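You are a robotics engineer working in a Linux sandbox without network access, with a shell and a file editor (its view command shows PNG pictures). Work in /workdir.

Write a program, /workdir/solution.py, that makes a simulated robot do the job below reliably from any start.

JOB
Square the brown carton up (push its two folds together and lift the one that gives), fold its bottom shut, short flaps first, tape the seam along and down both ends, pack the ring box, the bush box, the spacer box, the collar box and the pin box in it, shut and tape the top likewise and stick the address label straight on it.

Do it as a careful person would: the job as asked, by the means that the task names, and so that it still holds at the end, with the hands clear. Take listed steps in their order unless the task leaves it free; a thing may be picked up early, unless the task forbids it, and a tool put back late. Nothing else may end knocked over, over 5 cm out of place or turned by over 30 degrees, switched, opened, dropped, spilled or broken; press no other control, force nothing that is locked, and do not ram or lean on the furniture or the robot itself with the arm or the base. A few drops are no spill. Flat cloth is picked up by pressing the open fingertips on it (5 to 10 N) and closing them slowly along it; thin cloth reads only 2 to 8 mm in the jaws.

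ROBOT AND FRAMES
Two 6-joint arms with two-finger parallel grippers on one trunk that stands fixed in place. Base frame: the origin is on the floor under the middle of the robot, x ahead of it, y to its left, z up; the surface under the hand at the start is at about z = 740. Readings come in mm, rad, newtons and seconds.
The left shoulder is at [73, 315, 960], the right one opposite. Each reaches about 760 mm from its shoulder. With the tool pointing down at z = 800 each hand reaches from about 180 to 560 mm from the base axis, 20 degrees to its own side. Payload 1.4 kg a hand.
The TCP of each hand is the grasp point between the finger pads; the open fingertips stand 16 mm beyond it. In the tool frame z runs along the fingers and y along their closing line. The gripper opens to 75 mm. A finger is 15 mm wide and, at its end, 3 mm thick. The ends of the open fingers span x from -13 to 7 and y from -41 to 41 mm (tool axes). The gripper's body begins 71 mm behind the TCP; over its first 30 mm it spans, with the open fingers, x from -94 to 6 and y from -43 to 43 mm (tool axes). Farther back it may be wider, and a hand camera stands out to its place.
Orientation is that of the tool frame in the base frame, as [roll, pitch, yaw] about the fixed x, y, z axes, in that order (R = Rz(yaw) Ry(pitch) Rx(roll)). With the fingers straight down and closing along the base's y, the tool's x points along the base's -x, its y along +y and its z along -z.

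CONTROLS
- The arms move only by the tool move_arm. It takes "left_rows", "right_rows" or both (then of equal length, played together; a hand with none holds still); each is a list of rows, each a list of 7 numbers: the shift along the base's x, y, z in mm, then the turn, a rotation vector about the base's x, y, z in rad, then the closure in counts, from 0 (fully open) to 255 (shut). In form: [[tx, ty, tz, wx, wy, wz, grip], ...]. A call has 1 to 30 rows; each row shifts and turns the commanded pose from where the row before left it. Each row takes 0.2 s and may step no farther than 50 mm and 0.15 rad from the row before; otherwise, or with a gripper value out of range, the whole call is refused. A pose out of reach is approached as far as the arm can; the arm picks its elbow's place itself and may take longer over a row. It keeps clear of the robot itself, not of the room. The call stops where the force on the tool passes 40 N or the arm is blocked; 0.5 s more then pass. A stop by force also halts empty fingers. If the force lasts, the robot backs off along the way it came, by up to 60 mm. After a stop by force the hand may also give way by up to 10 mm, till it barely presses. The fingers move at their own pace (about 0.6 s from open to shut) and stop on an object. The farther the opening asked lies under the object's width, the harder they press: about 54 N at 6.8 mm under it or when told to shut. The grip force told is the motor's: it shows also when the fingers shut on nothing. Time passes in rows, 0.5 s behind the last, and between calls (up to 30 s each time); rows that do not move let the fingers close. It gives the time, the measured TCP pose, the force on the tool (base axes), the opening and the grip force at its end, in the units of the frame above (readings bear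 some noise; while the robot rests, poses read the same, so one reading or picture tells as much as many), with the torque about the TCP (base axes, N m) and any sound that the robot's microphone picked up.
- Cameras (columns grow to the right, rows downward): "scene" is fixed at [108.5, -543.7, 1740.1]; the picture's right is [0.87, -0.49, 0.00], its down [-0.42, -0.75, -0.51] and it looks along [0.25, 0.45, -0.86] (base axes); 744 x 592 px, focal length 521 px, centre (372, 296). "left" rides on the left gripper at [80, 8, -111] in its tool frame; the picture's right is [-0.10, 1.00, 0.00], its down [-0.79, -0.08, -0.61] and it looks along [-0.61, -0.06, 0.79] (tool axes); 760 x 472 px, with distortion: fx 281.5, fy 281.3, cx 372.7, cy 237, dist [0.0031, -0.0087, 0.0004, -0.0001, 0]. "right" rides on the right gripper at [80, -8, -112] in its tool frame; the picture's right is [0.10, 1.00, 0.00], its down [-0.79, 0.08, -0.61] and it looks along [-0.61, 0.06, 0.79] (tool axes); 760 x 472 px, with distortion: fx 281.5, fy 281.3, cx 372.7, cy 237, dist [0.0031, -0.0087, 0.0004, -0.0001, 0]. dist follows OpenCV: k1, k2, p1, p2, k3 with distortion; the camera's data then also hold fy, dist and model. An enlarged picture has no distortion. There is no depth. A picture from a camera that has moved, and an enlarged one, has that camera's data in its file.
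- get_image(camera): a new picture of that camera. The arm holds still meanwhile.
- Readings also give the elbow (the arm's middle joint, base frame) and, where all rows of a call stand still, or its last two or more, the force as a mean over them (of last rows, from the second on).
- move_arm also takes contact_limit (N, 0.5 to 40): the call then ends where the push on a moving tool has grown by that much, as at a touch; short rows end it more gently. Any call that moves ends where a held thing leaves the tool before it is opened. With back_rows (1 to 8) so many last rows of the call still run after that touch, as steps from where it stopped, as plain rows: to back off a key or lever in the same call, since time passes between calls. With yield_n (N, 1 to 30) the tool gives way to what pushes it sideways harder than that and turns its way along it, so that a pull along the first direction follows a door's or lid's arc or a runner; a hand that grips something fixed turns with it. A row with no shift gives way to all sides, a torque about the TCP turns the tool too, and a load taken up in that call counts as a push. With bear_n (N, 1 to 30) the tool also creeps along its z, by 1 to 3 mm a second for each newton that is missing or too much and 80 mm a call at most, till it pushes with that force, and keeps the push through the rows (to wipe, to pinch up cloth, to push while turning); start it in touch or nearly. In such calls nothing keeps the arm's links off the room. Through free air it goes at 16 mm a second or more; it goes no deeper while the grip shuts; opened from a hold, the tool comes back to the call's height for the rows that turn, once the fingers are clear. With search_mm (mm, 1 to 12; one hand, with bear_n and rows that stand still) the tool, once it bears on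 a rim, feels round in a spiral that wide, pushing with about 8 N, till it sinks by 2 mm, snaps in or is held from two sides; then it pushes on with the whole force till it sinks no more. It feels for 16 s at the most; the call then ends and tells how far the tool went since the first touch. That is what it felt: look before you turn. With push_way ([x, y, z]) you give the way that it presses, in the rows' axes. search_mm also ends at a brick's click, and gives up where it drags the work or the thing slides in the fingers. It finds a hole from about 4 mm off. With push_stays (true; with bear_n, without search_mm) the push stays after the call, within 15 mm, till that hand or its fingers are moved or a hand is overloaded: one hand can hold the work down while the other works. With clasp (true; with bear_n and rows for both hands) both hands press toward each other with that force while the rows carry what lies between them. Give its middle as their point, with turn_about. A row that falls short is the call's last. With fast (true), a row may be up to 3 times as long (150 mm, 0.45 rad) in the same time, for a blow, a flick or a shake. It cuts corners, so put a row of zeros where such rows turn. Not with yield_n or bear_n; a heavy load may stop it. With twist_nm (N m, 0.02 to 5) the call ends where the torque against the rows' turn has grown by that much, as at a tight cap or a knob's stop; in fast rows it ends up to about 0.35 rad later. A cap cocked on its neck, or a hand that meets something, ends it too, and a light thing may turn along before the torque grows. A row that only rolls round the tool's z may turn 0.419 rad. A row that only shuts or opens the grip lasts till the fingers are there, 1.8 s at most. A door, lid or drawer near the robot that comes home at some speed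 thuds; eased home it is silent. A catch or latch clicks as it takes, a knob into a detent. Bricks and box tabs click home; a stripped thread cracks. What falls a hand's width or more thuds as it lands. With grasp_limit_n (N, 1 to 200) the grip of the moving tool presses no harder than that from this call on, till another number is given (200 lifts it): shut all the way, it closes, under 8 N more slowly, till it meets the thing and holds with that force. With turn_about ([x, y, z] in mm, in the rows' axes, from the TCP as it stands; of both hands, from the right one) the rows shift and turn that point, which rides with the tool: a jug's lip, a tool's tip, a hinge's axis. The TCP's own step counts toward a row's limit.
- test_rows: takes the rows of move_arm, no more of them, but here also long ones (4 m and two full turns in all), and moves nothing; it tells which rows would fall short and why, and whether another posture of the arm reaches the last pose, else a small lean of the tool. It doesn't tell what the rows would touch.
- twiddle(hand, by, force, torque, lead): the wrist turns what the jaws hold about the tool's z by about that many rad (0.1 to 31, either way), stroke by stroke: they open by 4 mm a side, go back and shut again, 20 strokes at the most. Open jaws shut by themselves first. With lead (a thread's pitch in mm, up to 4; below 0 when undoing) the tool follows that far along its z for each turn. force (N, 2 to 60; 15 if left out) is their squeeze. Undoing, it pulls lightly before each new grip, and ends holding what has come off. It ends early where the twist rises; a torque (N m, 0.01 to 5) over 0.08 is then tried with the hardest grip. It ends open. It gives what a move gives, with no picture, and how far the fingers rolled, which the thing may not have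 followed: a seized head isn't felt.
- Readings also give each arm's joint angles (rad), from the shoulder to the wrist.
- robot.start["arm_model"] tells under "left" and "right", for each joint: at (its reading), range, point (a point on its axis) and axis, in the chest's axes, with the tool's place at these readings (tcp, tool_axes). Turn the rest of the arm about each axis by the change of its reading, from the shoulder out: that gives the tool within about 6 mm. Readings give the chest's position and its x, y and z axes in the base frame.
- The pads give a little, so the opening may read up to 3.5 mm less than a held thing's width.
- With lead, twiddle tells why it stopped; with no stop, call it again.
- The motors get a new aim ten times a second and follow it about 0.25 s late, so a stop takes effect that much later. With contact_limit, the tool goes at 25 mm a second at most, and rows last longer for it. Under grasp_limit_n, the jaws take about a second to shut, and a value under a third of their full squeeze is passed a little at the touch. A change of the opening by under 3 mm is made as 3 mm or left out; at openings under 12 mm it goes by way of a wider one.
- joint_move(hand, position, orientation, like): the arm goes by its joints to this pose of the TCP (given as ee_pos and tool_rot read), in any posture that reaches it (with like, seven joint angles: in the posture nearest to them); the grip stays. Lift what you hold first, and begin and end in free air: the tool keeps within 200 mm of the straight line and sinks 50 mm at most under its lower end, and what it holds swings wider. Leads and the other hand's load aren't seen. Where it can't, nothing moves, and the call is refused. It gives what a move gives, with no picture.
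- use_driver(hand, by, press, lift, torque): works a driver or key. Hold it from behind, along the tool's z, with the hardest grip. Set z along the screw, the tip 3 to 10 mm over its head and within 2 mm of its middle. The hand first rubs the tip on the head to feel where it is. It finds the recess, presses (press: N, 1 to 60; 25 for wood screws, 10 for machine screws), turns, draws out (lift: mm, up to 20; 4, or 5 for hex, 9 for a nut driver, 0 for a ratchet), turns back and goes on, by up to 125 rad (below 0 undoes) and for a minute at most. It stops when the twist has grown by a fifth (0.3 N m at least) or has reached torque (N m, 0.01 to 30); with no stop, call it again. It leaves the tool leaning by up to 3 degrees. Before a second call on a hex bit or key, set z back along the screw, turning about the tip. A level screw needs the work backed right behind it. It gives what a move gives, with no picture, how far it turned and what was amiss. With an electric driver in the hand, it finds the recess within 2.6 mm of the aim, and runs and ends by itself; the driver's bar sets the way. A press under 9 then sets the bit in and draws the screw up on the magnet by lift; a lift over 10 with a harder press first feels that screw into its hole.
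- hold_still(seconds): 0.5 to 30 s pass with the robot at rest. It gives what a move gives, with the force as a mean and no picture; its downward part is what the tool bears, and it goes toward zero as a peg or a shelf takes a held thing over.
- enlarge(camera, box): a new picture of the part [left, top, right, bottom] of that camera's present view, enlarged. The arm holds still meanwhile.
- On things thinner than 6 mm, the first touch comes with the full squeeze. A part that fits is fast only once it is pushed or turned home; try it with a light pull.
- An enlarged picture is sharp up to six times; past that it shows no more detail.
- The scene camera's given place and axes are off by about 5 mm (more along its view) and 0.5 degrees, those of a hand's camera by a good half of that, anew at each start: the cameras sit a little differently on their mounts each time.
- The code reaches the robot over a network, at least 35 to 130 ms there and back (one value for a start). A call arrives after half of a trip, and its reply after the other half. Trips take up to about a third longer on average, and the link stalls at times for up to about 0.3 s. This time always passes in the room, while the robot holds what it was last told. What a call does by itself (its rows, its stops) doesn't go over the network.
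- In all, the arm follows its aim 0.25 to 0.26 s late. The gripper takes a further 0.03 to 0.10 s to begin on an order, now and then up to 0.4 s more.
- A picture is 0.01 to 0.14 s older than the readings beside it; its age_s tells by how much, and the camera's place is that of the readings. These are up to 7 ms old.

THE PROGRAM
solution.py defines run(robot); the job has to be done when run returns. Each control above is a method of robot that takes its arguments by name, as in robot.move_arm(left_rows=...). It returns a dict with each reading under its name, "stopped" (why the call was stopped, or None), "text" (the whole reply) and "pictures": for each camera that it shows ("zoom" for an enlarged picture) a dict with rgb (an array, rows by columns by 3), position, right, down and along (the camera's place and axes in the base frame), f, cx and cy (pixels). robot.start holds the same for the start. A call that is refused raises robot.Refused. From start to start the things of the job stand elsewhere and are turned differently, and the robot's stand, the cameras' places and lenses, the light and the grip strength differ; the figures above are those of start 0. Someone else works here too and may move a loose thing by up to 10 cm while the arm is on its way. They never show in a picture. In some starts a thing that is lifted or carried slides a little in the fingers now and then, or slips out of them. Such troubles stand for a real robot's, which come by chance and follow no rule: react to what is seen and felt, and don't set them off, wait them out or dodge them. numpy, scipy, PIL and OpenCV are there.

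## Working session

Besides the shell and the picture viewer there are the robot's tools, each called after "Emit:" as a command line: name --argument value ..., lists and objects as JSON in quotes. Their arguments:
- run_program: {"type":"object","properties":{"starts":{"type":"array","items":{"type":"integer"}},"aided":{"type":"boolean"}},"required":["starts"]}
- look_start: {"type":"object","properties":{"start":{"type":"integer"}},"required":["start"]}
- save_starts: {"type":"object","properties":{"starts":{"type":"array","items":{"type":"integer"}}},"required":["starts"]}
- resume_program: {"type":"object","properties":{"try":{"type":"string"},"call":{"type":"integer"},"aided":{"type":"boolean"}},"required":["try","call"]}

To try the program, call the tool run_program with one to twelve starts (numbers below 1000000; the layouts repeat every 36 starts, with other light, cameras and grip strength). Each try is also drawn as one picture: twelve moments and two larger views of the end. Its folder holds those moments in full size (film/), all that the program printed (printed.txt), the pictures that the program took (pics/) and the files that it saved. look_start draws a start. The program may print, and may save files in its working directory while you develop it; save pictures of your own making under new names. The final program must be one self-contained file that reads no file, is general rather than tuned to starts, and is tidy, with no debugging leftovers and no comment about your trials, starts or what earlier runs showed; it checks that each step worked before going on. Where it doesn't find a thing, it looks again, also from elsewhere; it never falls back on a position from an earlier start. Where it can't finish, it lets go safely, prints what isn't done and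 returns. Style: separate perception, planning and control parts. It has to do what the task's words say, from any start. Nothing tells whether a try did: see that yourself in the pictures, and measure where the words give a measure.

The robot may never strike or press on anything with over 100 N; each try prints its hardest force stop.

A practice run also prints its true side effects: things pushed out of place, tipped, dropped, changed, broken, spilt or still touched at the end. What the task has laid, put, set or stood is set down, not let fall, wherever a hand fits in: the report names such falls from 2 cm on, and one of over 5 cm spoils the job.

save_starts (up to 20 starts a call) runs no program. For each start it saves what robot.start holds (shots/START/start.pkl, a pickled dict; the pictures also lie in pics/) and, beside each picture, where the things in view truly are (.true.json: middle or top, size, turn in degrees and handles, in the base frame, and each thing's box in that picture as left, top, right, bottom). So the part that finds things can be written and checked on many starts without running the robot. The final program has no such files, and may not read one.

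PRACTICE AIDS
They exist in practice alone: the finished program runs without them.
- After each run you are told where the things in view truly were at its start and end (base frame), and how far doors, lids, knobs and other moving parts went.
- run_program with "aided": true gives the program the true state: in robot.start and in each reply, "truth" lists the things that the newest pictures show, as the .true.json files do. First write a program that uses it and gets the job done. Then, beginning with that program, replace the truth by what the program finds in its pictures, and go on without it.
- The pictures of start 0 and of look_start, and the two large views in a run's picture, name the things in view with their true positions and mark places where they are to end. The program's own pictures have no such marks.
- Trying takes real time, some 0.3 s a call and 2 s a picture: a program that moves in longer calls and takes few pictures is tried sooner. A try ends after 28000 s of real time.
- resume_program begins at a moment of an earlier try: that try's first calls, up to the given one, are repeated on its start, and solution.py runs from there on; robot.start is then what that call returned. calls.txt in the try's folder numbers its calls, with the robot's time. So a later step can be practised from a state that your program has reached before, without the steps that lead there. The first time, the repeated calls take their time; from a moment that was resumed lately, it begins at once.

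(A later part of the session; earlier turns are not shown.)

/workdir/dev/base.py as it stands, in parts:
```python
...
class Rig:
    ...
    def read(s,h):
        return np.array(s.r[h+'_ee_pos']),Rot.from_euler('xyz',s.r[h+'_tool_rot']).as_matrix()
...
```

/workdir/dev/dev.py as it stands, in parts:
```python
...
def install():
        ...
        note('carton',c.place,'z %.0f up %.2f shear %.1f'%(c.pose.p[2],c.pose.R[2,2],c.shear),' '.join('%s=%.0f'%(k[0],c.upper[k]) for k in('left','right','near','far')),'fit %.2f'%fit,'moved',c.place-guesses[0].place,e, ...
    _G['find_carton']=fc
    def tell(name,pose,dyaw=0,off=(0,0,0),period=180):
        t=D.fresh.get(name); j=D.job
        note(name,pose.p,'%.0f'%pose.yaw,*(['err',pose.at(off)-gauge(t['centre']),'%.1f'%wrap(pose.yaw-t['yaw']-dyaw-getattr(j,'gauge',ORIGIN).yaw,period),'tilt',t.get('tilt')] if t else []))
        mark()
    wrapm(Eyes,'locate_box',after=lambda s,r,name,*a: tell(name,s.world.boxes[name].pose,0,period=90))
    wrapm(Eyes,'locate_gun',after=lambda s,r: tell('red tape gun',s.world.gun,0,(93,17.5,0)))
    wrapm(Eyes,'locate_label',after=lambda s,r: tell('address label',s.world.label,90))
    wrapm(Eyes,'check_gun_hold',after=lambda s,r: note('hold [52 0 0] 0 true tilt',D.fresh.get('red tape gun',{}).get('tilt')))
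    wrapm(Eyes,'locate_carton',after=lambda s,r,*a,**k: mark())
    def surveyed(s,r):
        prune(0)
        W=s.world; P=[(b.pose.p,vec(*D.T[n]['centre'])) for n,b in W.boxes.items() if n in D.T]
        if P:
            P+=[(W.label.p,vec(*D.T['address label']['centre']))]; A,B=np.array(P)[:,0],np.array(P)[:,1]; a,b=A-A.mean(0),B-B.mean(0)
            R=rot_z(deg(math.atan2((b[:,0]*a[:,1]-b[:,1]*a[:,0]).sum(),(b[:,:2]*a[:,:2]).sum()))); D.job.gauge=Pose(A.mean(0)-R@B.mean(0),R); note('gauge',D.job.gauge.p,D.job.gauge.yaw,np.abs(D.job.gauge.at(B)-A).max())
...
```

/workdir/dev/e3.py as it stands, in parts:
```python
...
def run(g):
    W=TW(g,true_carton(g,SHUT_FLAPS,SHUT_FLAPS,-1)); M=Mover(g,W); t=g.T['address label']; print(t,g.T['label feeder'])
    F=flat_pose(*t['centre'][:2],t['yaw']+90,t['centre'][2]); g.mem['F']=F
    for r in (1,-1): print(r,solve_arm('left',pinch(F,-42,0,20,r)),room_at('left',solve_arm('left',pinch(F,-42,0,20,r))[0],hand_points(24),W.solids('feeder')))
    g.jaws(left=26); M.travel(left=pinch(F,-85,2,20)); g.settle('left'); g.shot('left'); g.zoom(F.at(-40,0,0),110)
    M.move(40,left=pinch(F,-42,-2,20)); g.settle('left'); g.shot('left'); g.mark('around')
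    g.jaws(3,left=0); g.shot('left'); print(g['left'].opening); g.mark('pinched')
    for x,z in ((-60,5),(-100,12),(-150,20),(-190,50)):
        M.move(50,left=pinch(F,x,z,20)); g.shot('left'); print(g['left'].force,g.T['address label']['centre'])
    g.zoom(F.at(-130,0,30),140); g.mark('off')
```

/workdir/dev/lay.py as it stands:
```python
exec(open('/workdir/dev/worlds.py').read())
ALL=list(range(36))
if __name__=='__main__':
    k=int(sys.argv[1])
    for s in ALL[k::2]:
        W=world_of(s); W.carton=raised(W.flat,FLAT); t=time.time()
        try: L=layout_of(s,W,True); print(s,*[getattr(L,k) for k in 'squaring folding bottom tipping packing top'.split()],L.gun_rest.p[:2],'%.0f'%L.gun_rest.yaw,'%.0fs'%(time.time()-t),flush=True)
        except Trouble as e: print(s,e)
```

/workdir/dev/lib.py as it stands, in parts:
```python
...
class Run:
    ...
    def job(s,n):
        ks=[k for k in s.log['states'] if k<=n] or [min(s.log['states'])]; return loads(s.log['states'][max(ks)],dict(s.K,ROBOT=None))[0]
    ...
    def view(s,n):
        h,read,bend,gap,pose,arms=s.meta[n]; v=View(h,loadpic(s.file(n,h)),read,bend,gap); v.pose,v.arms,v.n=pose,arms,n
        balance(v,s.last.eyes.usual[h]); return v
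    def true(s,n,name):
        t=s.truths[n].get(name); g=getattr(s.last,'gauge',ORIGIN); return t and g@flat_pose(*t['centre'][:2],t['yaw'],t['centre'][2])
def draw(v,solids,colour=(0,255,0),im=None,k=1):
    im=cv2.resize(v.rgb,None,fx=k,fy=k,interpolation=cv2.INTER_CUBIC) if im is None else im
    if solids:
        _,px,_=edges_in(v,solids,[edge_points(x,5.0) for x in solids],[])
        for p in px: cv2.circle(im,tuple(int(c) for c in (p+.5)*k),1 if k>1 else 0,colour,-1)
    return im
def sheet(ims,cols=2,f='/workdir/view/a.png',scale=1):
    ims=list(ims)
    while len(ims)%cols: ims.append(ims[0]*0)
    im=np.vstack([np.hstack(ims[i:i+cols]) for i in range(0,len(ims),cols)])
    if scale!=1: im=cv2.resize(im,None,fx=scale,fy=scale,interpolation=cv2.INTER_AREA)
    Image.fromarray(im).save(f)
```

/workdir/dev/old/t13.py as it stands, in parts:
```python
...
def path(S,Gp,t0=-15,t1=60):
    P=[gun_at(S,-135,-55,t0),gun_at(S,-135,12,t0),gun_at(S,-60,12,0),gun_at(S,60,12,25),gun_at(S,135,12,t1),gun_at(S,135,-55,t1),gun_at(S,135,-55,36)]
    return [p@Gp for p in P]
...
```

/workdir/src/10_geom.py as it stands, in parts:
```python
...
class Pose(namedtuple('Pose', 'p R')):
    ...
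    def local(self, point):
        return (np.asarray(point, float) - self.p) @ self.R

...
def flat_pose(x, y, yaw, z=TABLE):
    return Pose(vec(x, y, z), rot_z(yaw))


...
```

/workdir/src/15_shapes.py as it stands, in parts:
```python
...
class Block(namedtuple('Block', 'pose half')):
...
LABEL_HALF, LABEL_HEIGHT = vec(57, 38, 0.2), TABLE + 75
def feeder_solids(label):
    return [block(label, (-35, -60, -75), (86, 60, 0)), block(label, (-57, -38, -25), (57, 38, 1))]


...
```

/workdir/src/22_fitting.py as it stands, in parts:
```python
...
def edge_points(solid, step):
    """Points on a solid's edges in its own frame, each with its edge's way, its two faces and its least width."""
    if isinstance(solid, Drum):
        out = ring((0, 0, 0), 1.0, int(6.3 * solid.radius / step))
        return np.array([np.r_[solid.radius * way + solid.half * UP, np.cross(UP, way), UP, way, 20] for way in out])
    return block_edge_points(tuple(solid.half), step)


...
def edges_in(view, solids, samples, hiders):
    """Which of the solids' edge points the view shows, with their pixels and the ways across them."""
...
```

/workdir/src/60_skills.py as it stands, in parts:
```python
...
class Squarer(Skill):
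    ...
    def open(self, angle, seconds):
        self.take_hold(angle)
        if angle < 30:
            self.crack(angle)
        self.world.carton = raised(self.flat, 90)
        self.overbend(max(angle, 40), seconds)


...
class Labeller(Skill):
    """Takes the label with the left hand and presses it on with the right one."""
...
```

View /workdir/view/a.png

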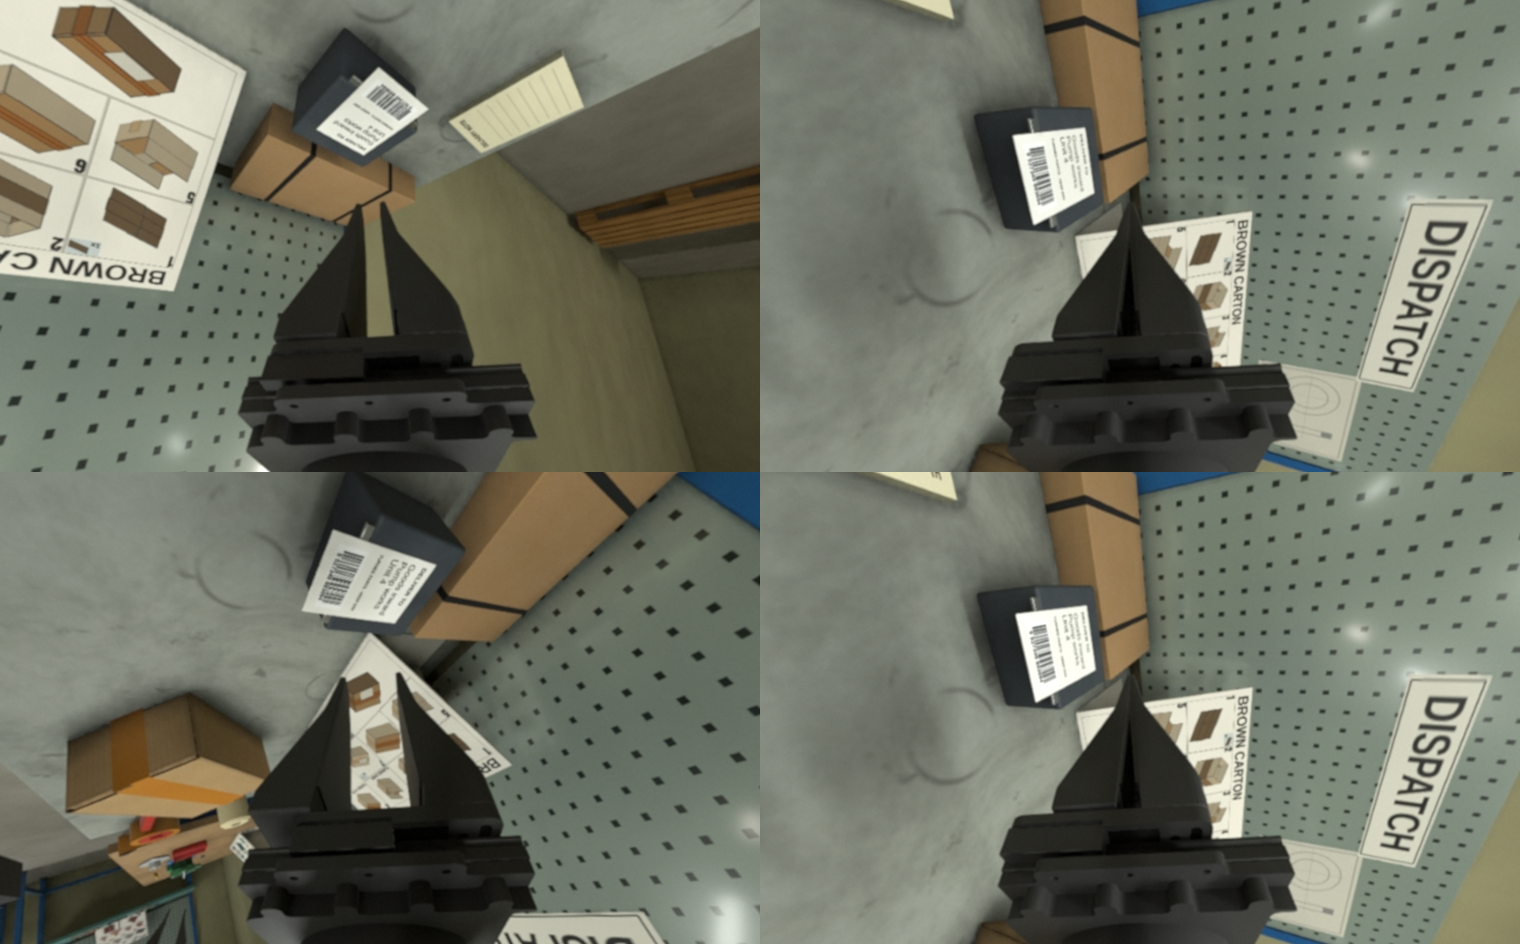

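```bash
cd /workdir; cat > /tmp/a.py <<'E'
exec(open('dev/lib.py').read())
import glob
for d in sorted(glob.glob('runs/09[2-7]_*')):
    t=open(d+'/trace.txt').read() if os.path.exists(d+'/trace.txt') else ''
    P=[int(l.split()[0]) for l in t.split('\n') if '> peel' in l]
    if not P: continue
    R=Run(d.split('/')[1])
    for p in P[:3]:
        j=R.job(p); lab=j.world.label; print(d[5:],p,lab.p,Labeller(j.mover).pinch)
        for n in range(p+2,p+11):
            c=R.calls.get(n)
            if c and c[1]=='move_arm' and lab.local(c[3]['left'][0])[0]>-70 and lab.local(c[3]['left'][0])[2]<15:
                r=c[2]; print('    ',n,r['left_finger_gap'],np.array(r['left_force']),lab.R.T@(c[3]['left'][1]-c[3]['left'][0]))
E
python3 /tmp/a.py
```

```text
094_start45 682 [519.8 334.4 815. ] Pinch(pitch=32, skew=0)
     687 25.4 [-4.4  1.2  3.5] [0.2 5.  1.5]
     688 25.4 [-0.9  1.8  3.5] [-0.1 -1.8 -4. ]
     689 25.4 [ 3.6 -1.6 -6.3] [-0.1  2.6 -0.9]
     690 0.3 [ 0.8 -1.3  0.2] [2.1 2.5 7.8]
094_start50 916 [653.2 363.2 815. ] Pinch(pitch=20, skew=0)
     921 26.2 [-5.8  1.1  3.9] [ 1.2 -4.   4.2]
     922 26.2 [-3.6 -0.4  3.7] [ 1.  -5.1  1.2]
     923 26.2 [-2.8 -1.2  4.8] [ 0.5 -3.6 -0.2]
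     924 0.1 [-4.6 -1.2  4.5] [ 2.2 -2.9  6.1]
094_start52 703 [500.2 309.6 815. ] Pinch(pitch=20, skew=15)
     707 26.0 [-3.4 -0.5  5. ] [-0.3 -1.7  1.9]
     708 26.0 [-2.4 -0.2  3.9] [ 0.5 -0.4 -1. ]
     709 0.2 [-6.1 -1.1  5.6] [ 0.4 -1.1  4.4]
094_start59 1093 [517.8 274.6 815. ] Pinch(pitch=26, skew=15)
     1099 25.9 [-4.1  0.4  3.9] [0.3 1.4 4.4]
     1100 25.9 [-2.8  3.1  3.7] [ 0.1  1.4 -1.6]
     1101 25.9 [-1.   2.3  5.4] [ 0.1  1.5 -1.7]
     1102 0.3 [-3.3  1.7  4.6] [2.  1.6 7.2]
094_start66 1007 [525.3 346.2 815. ] Pinch(pitch=26, skew=15)
     1012 26.1 [-4.6 -1.4  3.6] [ 0.7 -1.   1.3]
     1013 26.1 [-2.8 -0.2  4.6] [ 0.5 -0.6  1.1]
     1014 0.3 [-4.5 -1.1  5.5] [ 2.6 -0.9  5.8]
096_start59 676 [517.6 274.4 815. ] Pinch(pitch=26, skew=15)
     681 25.9 [-3.7 -0.8  4.3] [ 1.7 -4.5 -0.8]
     682 25.9 [ 0.9 -1.7 -4.8] [ 2.5 -0.1 -1.2]
     683 25.9 [ 1.4 -2.2 -5.2] [-1.5  1.1 -3.3]
     684 0.3 [-1.5 -0.4 -0.2] [0.4 2.2 8.3]
097_start100 807 [574.5 312.1 815. ] Pinch(pitch=20, skew=15)
     812 25.2 [-15.5  -1.6   9.9] [-5.1 -1.8  5.9]
     813 25.2 [-22.3  -4.6  15.1] [-4.7 -1.1  6. ]
     814 24.8 [-30.8  -6.2  17.1] [-4.4 -0.8  4.7]
     815 0.0 [-26.   -6.6  12.2] [-8.5  0.3 -6.5]
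097_start100 831 [574.7 317.5 815. ] Pinch(pitch=20, skew=15)
     836 25.9 [-14.3  -1.4   9.6] [-4.2 -0.5  7.2]
     837 25.5 [-22.6  -3.4  15.8] [-3.8 -1.2  6.3]
     838 25.5 [-26.8  -5.2  16.8] [-4.1  0.1  5.4]
     839 0.0 [-23.6  -5.7  13.3] [-7.8  0.7 -6.3]
097_start100 855 [575.2 317.8 815. ] Pinch(pitch=20, skew=15)
     860 25.9 [-15.3  -2.2   9.1] [-4.2 -1.8  7.5]
     861 25.5 [-21.2  -3.4  14.2] [-3.9 -1.5  6.3]
     862 25.5 [-28.   -7.1  17. ] [-3.6 -1.6  6.2]
     863 0.0 [-24.5  -6.6  12.7] [-7.4 -0.  -5.5]
097_start77 655 [604.8 384.7 815. ] Pinch(pitch=20, skew=0)
     660 25.8 [-4.4  1.1  5. ] [-3.4  3.5  2. ]
     661 25.8 [-4.5  1.   5.9] [ 0.1  0.4 -0.3]
     662 0.3 [-6.8  0.3  4.2] [2.4 0.7 5.9]
097_start87 745 [616.  211.9 815. ] Pinch(pitch=20, skew=0)
     750 26.2 [-4.8  0.1  5.1] [ 0.7 -2.2  2.4]
     751 26.2 [-5.7  1.5  3.7] [ 0.3  0.5 -0.7]
     752 0.3 [-6.5 -0.2  3.7] [1.5 0.5 4.8]
097_start96 759 [528.1 278.4 815. ] Pinch(pitch=20, skew=0)
     764 26.2 [-3.3 -0.1  4.1] [-1.  -0.7  3.3]
     765 26.2 [-3.9  0.5  4.6] [-1.1 -0.9 -0.7]
     766 26.2 [-2.4 -1.   5.3] [-0.2 -0.8 -2.9]
     767 0.2 [-4.7 -1.5  6.3] [ 2.4 -1.7  5. ]
097_start97 708 [632.1 439.6 815. ] Pinch(pitch=20, skew=0)
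     712 26.2 [-5.7 -0.1  4.6] [-0.3  0.7  3.4]
     713 26.2 [-4.6 -0.3  3.8] [ 0.5  0.7 -0.5]
     714 0.3 [-6.6 -1.3  4.8] [3.3 0.7 6.1]
```

```bash
cd /workdir; sed -n 1,135p src/22_fitting.py; grep -n -A16 'def found' src/*.py | cut -d- -f3-
```

```text
# =============================================================================
# Perception: colours, and shapes fitted to edges
# =============================================================================

HUES = {'card': (-51, 22, 0.17, 0.62), 'tape': (-60, 20, 0.55, 3), 'yellow': (-80, 20, 0.6, 3),
        'red': (-4, 22, 0.45, 3), 'blue': (142, 28, 0.35, 3), 'green': (-157, 28, 0.35, 3)}     # hue, give, saturations


def ramp(values, low, high):
    return np.clip((values - low) / (high - low), 0, 1)


class Layer:
    """An image of real numbers from -8 to 8, stored compactly."""

    STEPS = 4096

    def __init__(self, values):
        self.stored = np.clip(np.rint(values * self.STEPS), -32768, 32767).astype(np.int16)

    def at(self, pixels):
        return sample(self.stored, pixels) / np.float32(self.STEPS)

    @property
    def whole(self):
        return self.stored / np.float32(self.STEPS)


def raw_tints(view):
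    """Red to green, blue to green and brightness of each pixel, as logarithms."""
    red, green, blue = cv2.split(np.log(cv2.GaussianBlur(view.rgb, (0, 0), 0.8).astype(np.float32) + 6))
    return cv2.merge([red - green, blue - green, green])


def table_samples(view):
    """The tints of pixels that may show bare table."""
    pixels = np.mgrid[4:view.rgb.shape[1]:6, 4:view.rgb.shape[0]:6].reshape(2, -1).T
    places, tints = view.on_level(pixels, TABLE), sample(raw_tints(view), pixels)
    return tints[view.shows(pixels) & (np.abs(places[:, 0] - 450) < 200) & (np.abs(places[:, 1]) < 560)
                 & (np.hypot(tints[:, 0], tints[:, 1] + 0.08) < 0.25)]


def table_tint(views):
    return np.median(np.vstack([table_samples(view) for view in views]), axis=0)


def balance(view, usual):
    """Measure the view's tints from the table's, which is about the usual one."""
    samples, grey = table_samples(view), usual
    for width in (1.5, 1.0, 0.8, 0.8):
        weights = np.exp(-0.5 * (((samples - grey) / (width * vec(0.07, 0.08, 0.2))) ** 2).sum(axis=1))
        grey = (weights @ samples + 10 * usual) / (weights.sum() + 10)
    view.tints = Layer(raw_tints(view) - grey)
    view.shades = Layer(cv2.GaussianBlur(view.rgb.astype(np.float32), (0, 0), 0.6) / math.exp(grey[2]))


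def likeness(tints, colour):
    """How much tints are of the named colour, from 0 to 1."""
    saturation, light = np.hypot(tints[..., 0], tints[..., 1]), tints[..., 2]
    if colour == 'white':
        return ramp(saturation, 0.22, 0.12) * ramp(light, 0.08, 0.25)
    if colour == 'dark':
        return ramp(saturation, 0.4, 0.25) * ramp(light, -0.25, -0.45)
    if colour == 'table':
        return ramp(saturation, 0.13, 0.08) * ramp(np.abs(light + 0.08), 0.38, 0.28)
    hue, give, least, most = HUES[colour]
    off = np.abs(wrap(np.degrees(np.arctan2(tints[..., 1], tints[..., 0])) - hue))
    return ramp(off, 1.4 * give, 0.7 * give) * ramp(saturation, 0.7 * least, 1.2 * least) * ramp(saturation, 1.2 * most, 0.85 * most)


def hidden(eye, points, solids):
    """Which of the points the solids hide from the eye."""
    out = np.zeros(points.shape[:-1], bool)
    short = 1 - 2.5 / np.linalg.norm(points - eye, axis=-1)
    for solid in (solid for solid in solids if not isinstance(solid, Relief)):
        half = solid.half if isinstance(solid, Block) else vec(0.85 * solid.radius, 0.85 * solid.radius, solid.half)
        half, start = half - np.minimum(0.6, half / 2), solid.pose.local(eye)
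        way = solid.pose.local(points) - start
        way[np.abs(way) < 1e-9] = 1e-9
        a, b = (-half - start) / way, (half - start) / way
        out |= np.maximum(np.minimum(a, b).max(axis=-1), 0) < np.minimum(np.maximum(a, b).min(axis=-1), short)
    return out


def colour_at(views, points, colour, hiders=(), unseen=0.0):
    """The mean likeness to a colour of each point, over the views that show it."""
    total, weight = np.full(points.shape[:-1], 0.02 * unseen), np.full(points.shape[:-1], 0.02)
    for view in views:
        pixels, sight = view.project(points), view.pose.p - points
        distance = np.linalg.norm(sight, axis=-1)
        good = view.shows(pixels) * ramp(sight[..., 2] / distance, 0.2, 0.8) * np.minimum(400 / distance, 1.3)
        good *= ~hidden(view.pose.p, points, hiders + view.arms) if hiders else 1
        total += good * likeness(view.tints.at(pixels), colour)
        weight += good
    return total / weight


def level_grid(low, high, z, step):
    x, y = np.mgrid[low[0]:high[0]:step, low[1]:high[1]:step]
    return np.stack([x, y, np.full(x.shape, float(z))], axis=-1)


def patch(low, high, step=4.0):
    return level_grid(low, np.add(high, 0.1), 0, step).reshape(-1, 3)


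def frame_around(half_x, half_y):
    """Points in a band round a rectangle."""
    points = patch((-half_x - 13, -half_y - 13), (half_x + 13, half_y + 13))
    return points[(np.abs(points[:, 0]) > half_x + 4) | (np.abs(points[:, 1]) > half_y + 4)]


def best_matches(views, pattern, low, high, yaws, count=5, step=3.0):
    """The places (x, y, yaw) between low and high where the table best shows a pattern.

    The pattern lists patches: their height, colour, weight and points."""
    border = step * int(max(np.linalg.norm(points, axis=1).max() for *_, points in pattern) / step + 2)
    grid = {z: level_grid(np.subtract(low, border), np.add(high, border), z, step) for z, *_ in pattern}
    maps = {key: colour_at(views, grid[key[0]], key[1]).astype(np.float32) for key in {part[:2] for part in pattern}}
    reach, scores = int(border / step), []
    for yaw in yaws:
        score = 0
        for z, colour, weight, points in pattern:
            stencil = np.zeros((2 * reach + 1,) * 2, np.float32)
            np.add.at(stencil, tuple(np.rint(points @ rot_z(yaw).T / step + reach).astype(int).T[:2]), weight / len(points))
            score = score + cv2.matchTemplate(maps[z, colour], stencil, cv2.TM_CCORR)
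        scores.append(score)
    best, turn = np.max(scores, axis=0), np.argmax(scores, axis=0)
    peaks = np.argwhere(best == ndimage.maximum_filter(best, int(40 / step)))
    peaks = sorted(map(tuple, peaks), key=lambda peak: -best[peak])[:count]
    return [(best[peak], vec(low[0] + step * peak[0], low[1] + step * peak[1], yaws[turn[peak]])) for peak in peaks]


src/24_things.py:16:def found(views, pattern, build, yaws, region, hiders=(), least=0.6, turns=(0,)):
    """The place (x, y, yaw) of a thing that shows as a pattern of colours and has the edges of build(place)."""
    best = (0, None)
    for score, start in best_matches(views, pattern, *region, yaws):
        if score > max(least, best[0] - 1) and clearance(build(start)[0].pose.p[None], hiders) > 4:
            for turn in turns:
                place = fit_edges(views, build, start + (0, 0, turn), (10, 10, 10), hiders)
                support, count = edge_support(views, build(place), hiders)
                best = max(best, ((score + support) * (support > 0.4 and count > 12), place), key=lambda option: option[0])
    return best[1]


def find_flat(views, region=BENCH):
    """The carton as it lies flat."""
    middle = vec(0, -85, 0)
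    pattern = [(TABLE + 10, 'card', 1.0, patch((-132, -200), (132, 200), 8)), (TABLE + 10, 'card', -1.0, frame_around(137, 205))]
```

```bash
cd /workdir; cat > /tmp/a.py <<'E'
exec(open('dev/lib.py').read())
R=Run('097_start100'); print(R.truths[807]['label feeder'],R.truths[807]['address label'])
ims=[]
for name,n,m in (('097_start100',807,807),('097_start100',818,807),('097_start77',655,655),('097_start77',665,655)):
    R=Run(name); n=min(k for k in R.meta if k>=n); v=R.view(n); j=R.job(m); lab=R.true(m,'address label'); lab=flat_pose(*lab.p[:2],j.world.label.yaw,815)
    im=draw(v,[Block(lab,LABEL_HALF)]+feeder_solids(lab)[:1],k=3)
    px=edges_in(v,[Block(lab,LABEL_HALF)],[edge_points(Block(lab,LABEL_HALF),5.0)],[])[1].mean(0)*3
    x,y=int(np.clip(px[0]-330,0,im.shape[1]-660)),int(np.clip(px[1]-260,0,im.shape[0]-520)); ims.append((255*(im[y:y+520,x:x+660]/255.)**0.6).astype(np.uint8))
sheet(ims,2)
E
python3 /tmp/a.py
```

```text
{'name': 'label feeder', 'centre': [601.0, 330.0, 777.0], 'size': [120.0, 118.0, 75.0], 'yaw': -90.0, 'tilt': 0, 'foot_top_z': [740.0, 815.0]} {'name': 'address label', 'centre': [575.0, 330.0, 815.0], 'size': [76.0, 114.0, 0.0], 'yaw': -90.0, 'tilt': 0, 'foot_top_z': [814.0, 816.0]}
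```

View /workdir/view/a.png

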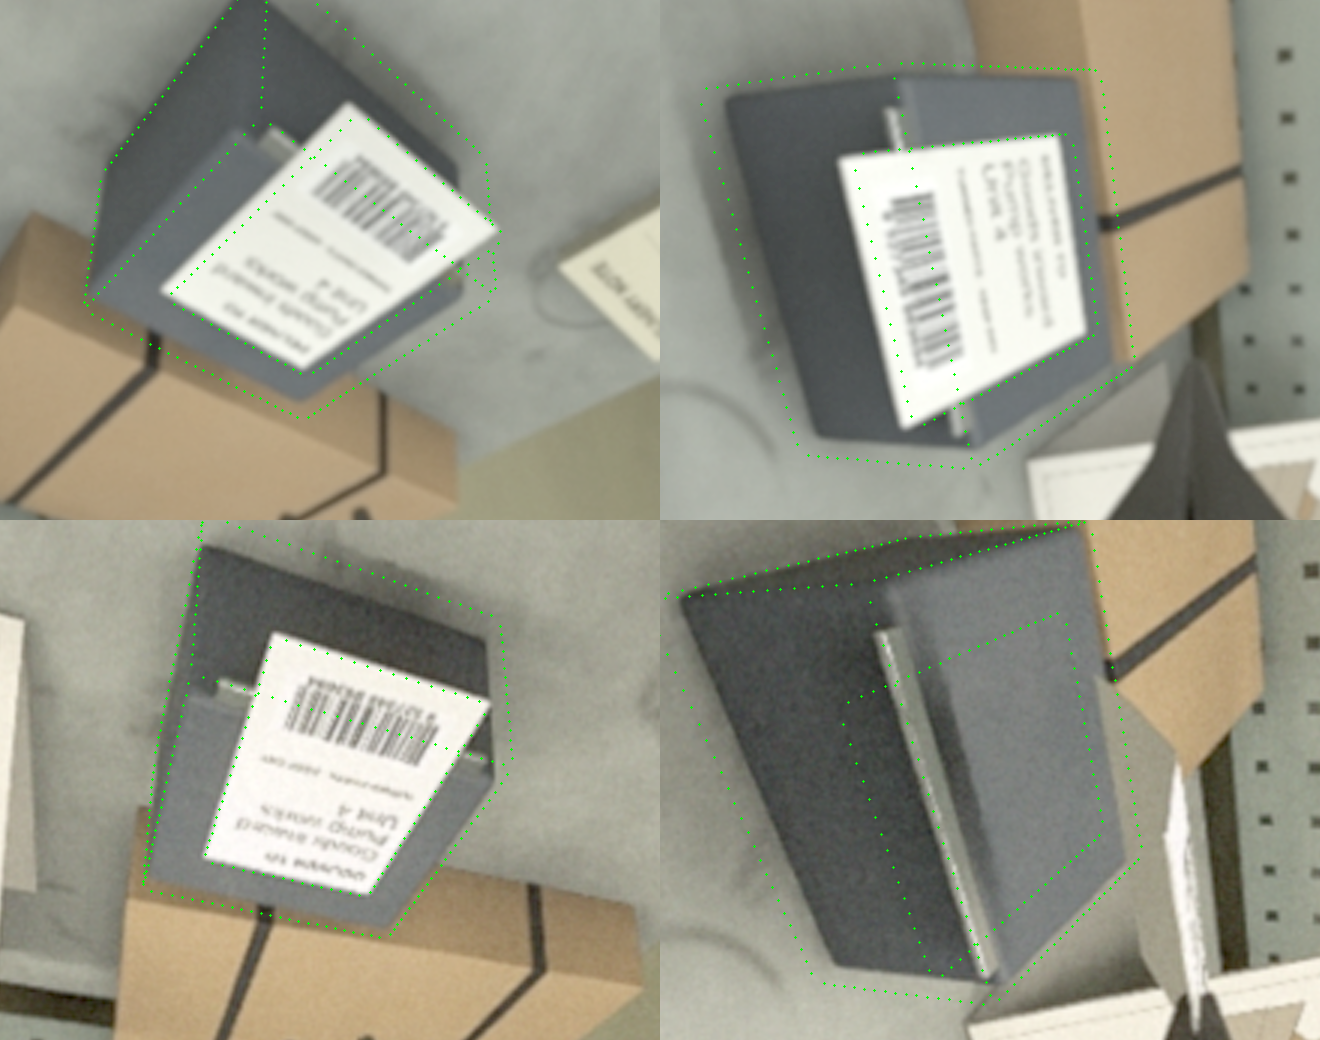

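```bash
cd /workdir; sed -n 135,230p src/22_fitting.py
```

```text
def edge_points(solid, step):
    """Points on a solid's edges in its own frame, each with its edge's way, its two faces and its least width."""
    if isinstance(solid, Drum):
        out = ring((0, 0, 0), 1.0, int(6.3 * solid.radius / step))
        return np.array([np.r_[solid.radius * way + solid.half * UP, np.cross(UP, way), UP, way, 20] for way in out])
    return block_edge_points(tuple(solid.half), step)


@lru_cache(None)
def block_edge_points(half, step):
    rows, ways = [], np.eye(3)
    for axis, first, second in product(range(3), (1, -1), (1, -1)):
        a, b = ways[(axis + 1) % 3] * first, ways[(axis + 2) % 3] * second
        if half[axis] > 5:
            width = 2 * min(half[(axis + 1) % 3], half[(axis + 2) % 3])
            rows += [np.r_[(a + b) * half + t * ways[axis], ways[axis], a, b, width]
                     for t in np.linspace(4 - half[axis], half[axis] - 4, int(2 * half[axis] / step) + 1)]
    return np.array(rows)


def edges_in(view, solids, samples, hiders):
    """Which of the solids' edge points the view shows, with their pixels and the ways across them."""
    points, ways, facing = [], [], []
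    for solid, rows in zip(solids, samples):
        sight = solid.pose.local(view.pose.p) - rows[:, :3]
        first, second = (sight * rows[:, 6:9]).sum(axis=1) > 0, (sight * rows[:, 9:12]).sum(axis=1) > 0
        facing.append((first != second) | (first & (rows[:, 12] > 15)))
        points.append(solid.pose.at(rows[:, :3]))
        ways.append(rows[:, 3:6] @ solid.pose.R.T)
    points, ways = np.vstack(points), np.vstack(ways)
    pixels = view.project(points)
    index = np.flatnonzero(np.concatenate(facing) & view.shows(pixels))
    index = index[~hidden(view.pose.p, points[index], list(solids) + list(hiders) + view.arms)]
    along = view.project(points[index] + ways[index]) - pixels[index]
    across = along[:, ::-1] * (1, -1) / (np.linalg.norm(along, axis=1, keepdims=True) + 1e-9)
    return index, pixels[index], across


def edge_strengths(view, pixels, across, offsets):
    """How sharply the colour changes across an edge at each of the offsets from it."""
    line = pixels[:, None] + across[:, None] * offsets[:, None]
    along = across[:, None, ::-1] * (1, -1)
    change = sum(view.shades.at(line + t * along + across[:, None]) - view.shades.at(line + t * along - across[:, None])
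                 for t in (-2, 0, 2))
    return np.linalg.norm(change, axis=-1) / 3 * view.shows(line)


def edge_support(views, solids, hiders=(), step=8.0, give=1.0):
    """How clearly the views show the solids' edges, from 0 to 1, and at how many points that was tried."""
    samples, found = [edge_points(solid, step) for solid in solids], [np.zeros(0)]
    for view in views:
        _, pixels, across = edges_in(view, solids, samples, hiders)
        found.append(ramp(edge_strengths(view, pixels, across, give * vec(-1, 0, 1)).max(axis=1), 0.04, 0.2))
    found = np.concatenate(found)
    return found.sum() / (len(found) + 3), len(found)


def fit_edges(views, build, start, leeway, hiders=(), reaches=(8, 6, 4, 3, 2, 2), step=8.0):
    """The values near start for which the solids build(values) lie on the views' edges. Reaches are in mm."""
    values, leeway = np.array(start, float), np.asarray(leeway, float)
    samples = [edge_points(solid, step) for solid in build(values)]

    def points_for(trial):
        return np.vstack([solid.pose.at(rows[:, :3]) for solid, rows in zip(build(trial), samples)])

    for reach in reaches:
        solids, points = build(values), points_for(values)
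        moved = np.array([points_for(values + nudge) for nudge in 0.1 * np.eye(len(values))])
        rates, misses, weights, widths = [], [], [], []
        for view in views:
            index, pixels, across = edges_in(view, solids, samples, hiders)
            if len(index) < 4:
                continue
            width = max(2.0, reach * view.f / np.median(view.pose.local(points[index])[:, 2]))
            offsets = np.linspace(-width, width, 2 * int(width * 2) + 1)
            strength = edge_strengths(view, pixels, across, offsets)
            inner = strength[:, 1:-1]
            peaks = (inner >= strength[:, :-2]) & (inner > strength[:, 2:])
            merit = peaks * ramp(inner, 0.04, 0.3) * np.exp(-(offsets[1:-1] / width) ** 2)
            rows, best = np.arange(len(index)), merit.argmax(axis=1)
            a, b, c = (strength[rows, best + k] for k in range(3))
            misses.append(offsets[best + 1] + (offsets[1] - offsets[0]) * np.clip((c - a) / (2 * (2 * b - a - c) + 1e-9), -1, 1))
            rates.append(10 * ((view.project(moved[:, index]) - pixels) * across).sum(axis=-1).T)
            weights.append(merit[rows, best])
            widths.append(np.full(len(index), width))
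        if not rates:
            break
        rates, misses, weights, widths = (np.concatenate(part) for part in (rates, misses, weights, widths))
        change = np.zeros(len(values))
        for _ in range(4):
            trust = 0.1 * weights / (1 + (3 * (misses - rates @ change) / widths) ** 2)
            change = np.linalg.solve(rates.T @ (rates * trust[:, None]) + np.diag(leeway ** -2),
                                     rates.T @ (trust * misses) + (start - values) / leeway ** 2)
        values += change
    return values
```

```bash
cd /workdir; cat /tmp/mockA.txt | tail -7; grep -n -A16 '^def best_of' src/*.py | cut -d- -f3-; grep -n -A6 '^def flat_solids' src/*.py | cut -d- -f3-; grep -n 'hand_for\|hand_points(26)\|left=26\|, 26)' src/*.py dev/mock.py; cat dev/ed.py; cat dev/mock.py | head -90
```

```text
28 0 moves 796 cpu 40 [10, 3, 3, 5, 4, 1, 2, 1, 2, 1, 1, 5, 1, 1, 0] []
29 0 moves 823 cpu 36 [10, 2, 3, 5, 3, 1, 2, 1, 1, 1, 1, 4, 1, 1, 0] []
30 0 moves 804 cpu 33 [3, 2, 3, 5, 3, 1, 1, 1, 1, 2, 2, 5, 1, 3, 0] []
32 0 moves 790 cpu 32 [3, 2, 3, 4, 3, 1, 1, 1, 1, 1, 1, 5, 1, 3, 0] []
33 0 moves 804 cpu 32 [4, 2, 3, 5, 3, 1, 2, 1, 1, 1, 1, 4, 1, 2, 0] ["REACH right -3.0 in ['mock', 'attempt', 'square_up', 'drag', 'move']", "REACH right -2.6 in ['mock', 'attempt', 'square_up', 'drag', 'move']", "REACH left -8.3 in ['mock', 'attempt', 'fold_bottom', 'crease_longs', 'move']"]
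34 0 moves 832 cpu 36 [8, 2, 3, 5, 3, 1, 1, 1, 1, 1, 1, 4, 1, 1, 0] []
35 0 moves 769 cpu 32 [3, 2, 3, 4, 3, 1, 1, 1, 1, 1, 2, 5, 1, 3, 0] []
src/30_plan.py:107:def best_of(options, judge, enough):
    """The option (cost, choice) for which judge(choice), up to enough, is most above the cost; and that judgement."""
    best = (-math.inf, None, -math.inf)
    for cost, choice in sorted(options, key=lambda option: option[0]):
        if enough - cost <= best[0]:
            break
        worth = judge(choice)
        best = max(best, (min(worth, enough) - cost, choice, worth), key=lambda option: option[0])
    return best[1:]


Lens = namedtuple('Lens', 'mount f')


def lookout(body, camera, points, facing, solids, distance, shunned=()):
    """A tool pose, quick to get to, from which the hand's camera sees the points; it keeps from the shunned eyes."""
    middle, options = points.mean(axis=0), []
src/15_shapes.py:237:def flat_solids(flat):
    """The flat carton; its frame lies amid the long wall on the table, y toward the left."""
    return [block(flat, (-137, -290, 0), (137, 121, 9))]


LABEL_HALF, LABEL_HEIGHT = vec(57, 38, 0.2), TABLE + 75

src/32_carton_plan.py:272:    on_tool = hand_points(26)
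src/34_table_plan.py:13:def hand_for(pose):
src/34_table_plan.py:21:             Grasp(hand_for(box.pose), Pose(vec(shift, 0, box.half[2] - 3 - abs(lean) / 10), rot_z(turn) @ rot_y(lean) @ DOWN), width, width + play))
src/34_table_plan.py:78:    hand, top = hand_for(box.pose), box.pose.at(0, 0, box.half[2])
src/60_skills.py:229:                self.mover.travel(**{hand: long_pose(hand, self.rim, self.angles[flap], 20), other: backing_pose(other, self.rim, 26)})
src/60_skills.py:234:                self.mover.move(80, **{hand: long_exit(hand, self.rim), other: backing_pose(other, self.rim, 26)})
src/60_skills.py:434:        self.rig.jaws(left=26)
src/70_job.py:302:        self.mover.stand_aside(OTHER[hand_for(world.boxes[name].pose)])
src/70_job.py:339:            self.porter.release('left', 26)
def sub(f,*pairs):
    f='/workdir/'+(f if '/' in f else 'src/'+[x for x in __import__('os').listdir('/workdir/src') if x.startswith(f)][0]); s=open(f).read()
    for a,b in zip(pairs[::2],pairs[1::2]):
        assert s.count(a)==1,(f,s.count(a),a); s=s.replace(a,b)
    open(f,'w').write(s)
def cut(f,a,b,new):
    "replace from the start of a up to the start of b (None: the end)"
    f='/workdir/'+(f if '/' in f else 'src/'+[x for x in __import__('os').listdir('/workdir/src') if x.startswith(f)][0]); s=open(f).read()
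    assert s.count(a)==1,(f,s.count(a),a); i=s.index(a); j=len(s) if b is None else s.index(b,i+1); open(f,'w').write(s[:i]+new+s[j:])
exec(open('/workdir/dev/lay.py').read().split("if __name__")[0])
# offline: the whole job with perfect arms and stubbed eyes.  mock.py PART SEED [layouts]
from types import SimpleNamespace as NS
import copy as cp
BASE=Run('093_start9').job(62)
class Ref(Exception): pass
def send(s,commands,**o):
    for h,c in commands.items():
        a=s[h]; a.sent=c[-1]; q,m=solve_arm(h,a.aim); a.read=q-a.fault[:6]-a.bend(q); a.opening=FULL_GAP*(1-a.grip/SHUT)
        if m<-0.5: M.log.append('REACH %s %.1f in %s'%(h,m,[f.name for f in traceback.extract_stack()[-7:-2]]))
    M.t+=0.5+0.2*len(c); s.heard+='rip'; return True
Rig.send=send
Rig.call=lambda s,name,**a: {'text':'every row is in reach'}
Rig.home=lambda s,h: setattr(s[h],'homed',True)
Eyes.look=lambda s,*H: [NS(hand=h,pose=s.rig[h].pose@s.lenses[h].mount) for h in H]
class M: pass
def find_carton(views,guesses,loose,hiders=()):
    c=guesses[0]; return c.moved(c.place+M.d.normal(size=3)*(3,3,1.2)),0.95
Eyes.locate_lying=lambda s: s.locate_carton()
Eyes.check_boxes=lambda s,v: None
def find_box(views,name,*a,**k):
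    W=M.W; b=W.boxes[name]
    if name==M.jump and M.d.random()<0.5:
        M.jump=None
        for _ in range(200):
            c=b._replace(pose=b.pose.shifted(rot_z(M.d.uniform(0,360))@vec(M.d.uniform(50,90),0,0)))
            if clearance(c.points(),W.solids(name))>5 and on_table(W.table,c.points()).min()>10: return c
    return b
find_gun=lambda *a: M.W.gun
find_label=lambda *a: M.W.label
still_held=shows_in=lambda *a: True
Eyes.label_left_behind=lambda s: False
find_stuck_label=lambda v,c: label_frame(c)
def taped(s):
    s.world.carton=s.world.carton.bent(**SHUT_FLAPS); V=s.locate_flaps(); p,f,h=tape_places(s.world.carton)[2]; s.watch(p.reshape(-1,3),f,280,[h]); return True
Eyes.taped=taped
Porter.holds=lambda s,g: True
def mock(s,seed):
    W=world_of(s); W.carton=raised(W.flat,FLAT); L=layout_of(s,W); j=Job.__new__(Job); j.__dict__.update(BASE.__dict__,passes=0,strip_laid=False)
    rig=Rig.__new__(Rig); rig.robot=NS(Refused=Ref); rig.arms=cp.deepcopy(BASE.rig.arms); rig.stopped=None; rig.heard=''
    j.rig,j.world,j.layout,j.in_hand,j.gun_home=rig,W,L,{},W.gun; j.mover=Mover(rig,W); j.eyes,j.porter=Eyes(j.mover),Porter(j.mover); j.eyes.lenses=BASE.eyes.lenses
    M.W,M.log,M.t,M.d=W,[],0,np.random.default_rng(100*s+seed); M.jump=seed and list(BOXES)[M.d.integers(5)]; t=time.process_time(); times=[]
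    global print
    pr=print; print=lambda *a,**k: M.log.append(' '.join(map(str,a)))
    try:
        for name,step in j.steps()[1:]+j.closing_steps():
            t0=time.process_time()
            if not j.attempt(name,step): M.log.append('FAILED'); break
            times.append(round(time.process_time()-t0))
    except Exception: M.log.append(traceback.format_exc()[-700:])
    print=pr; print(s,seed,'moves %.0f cpu %.0f'%(M.t,time.process_time()-t),times,M.log,flush=True)
if __name__=='__main__':
    for s in [int(a) for a in sys.argv[3:]] or ALL[int(sys.argv[1])::2]: mock(s,int(sys.argv[2]))
```

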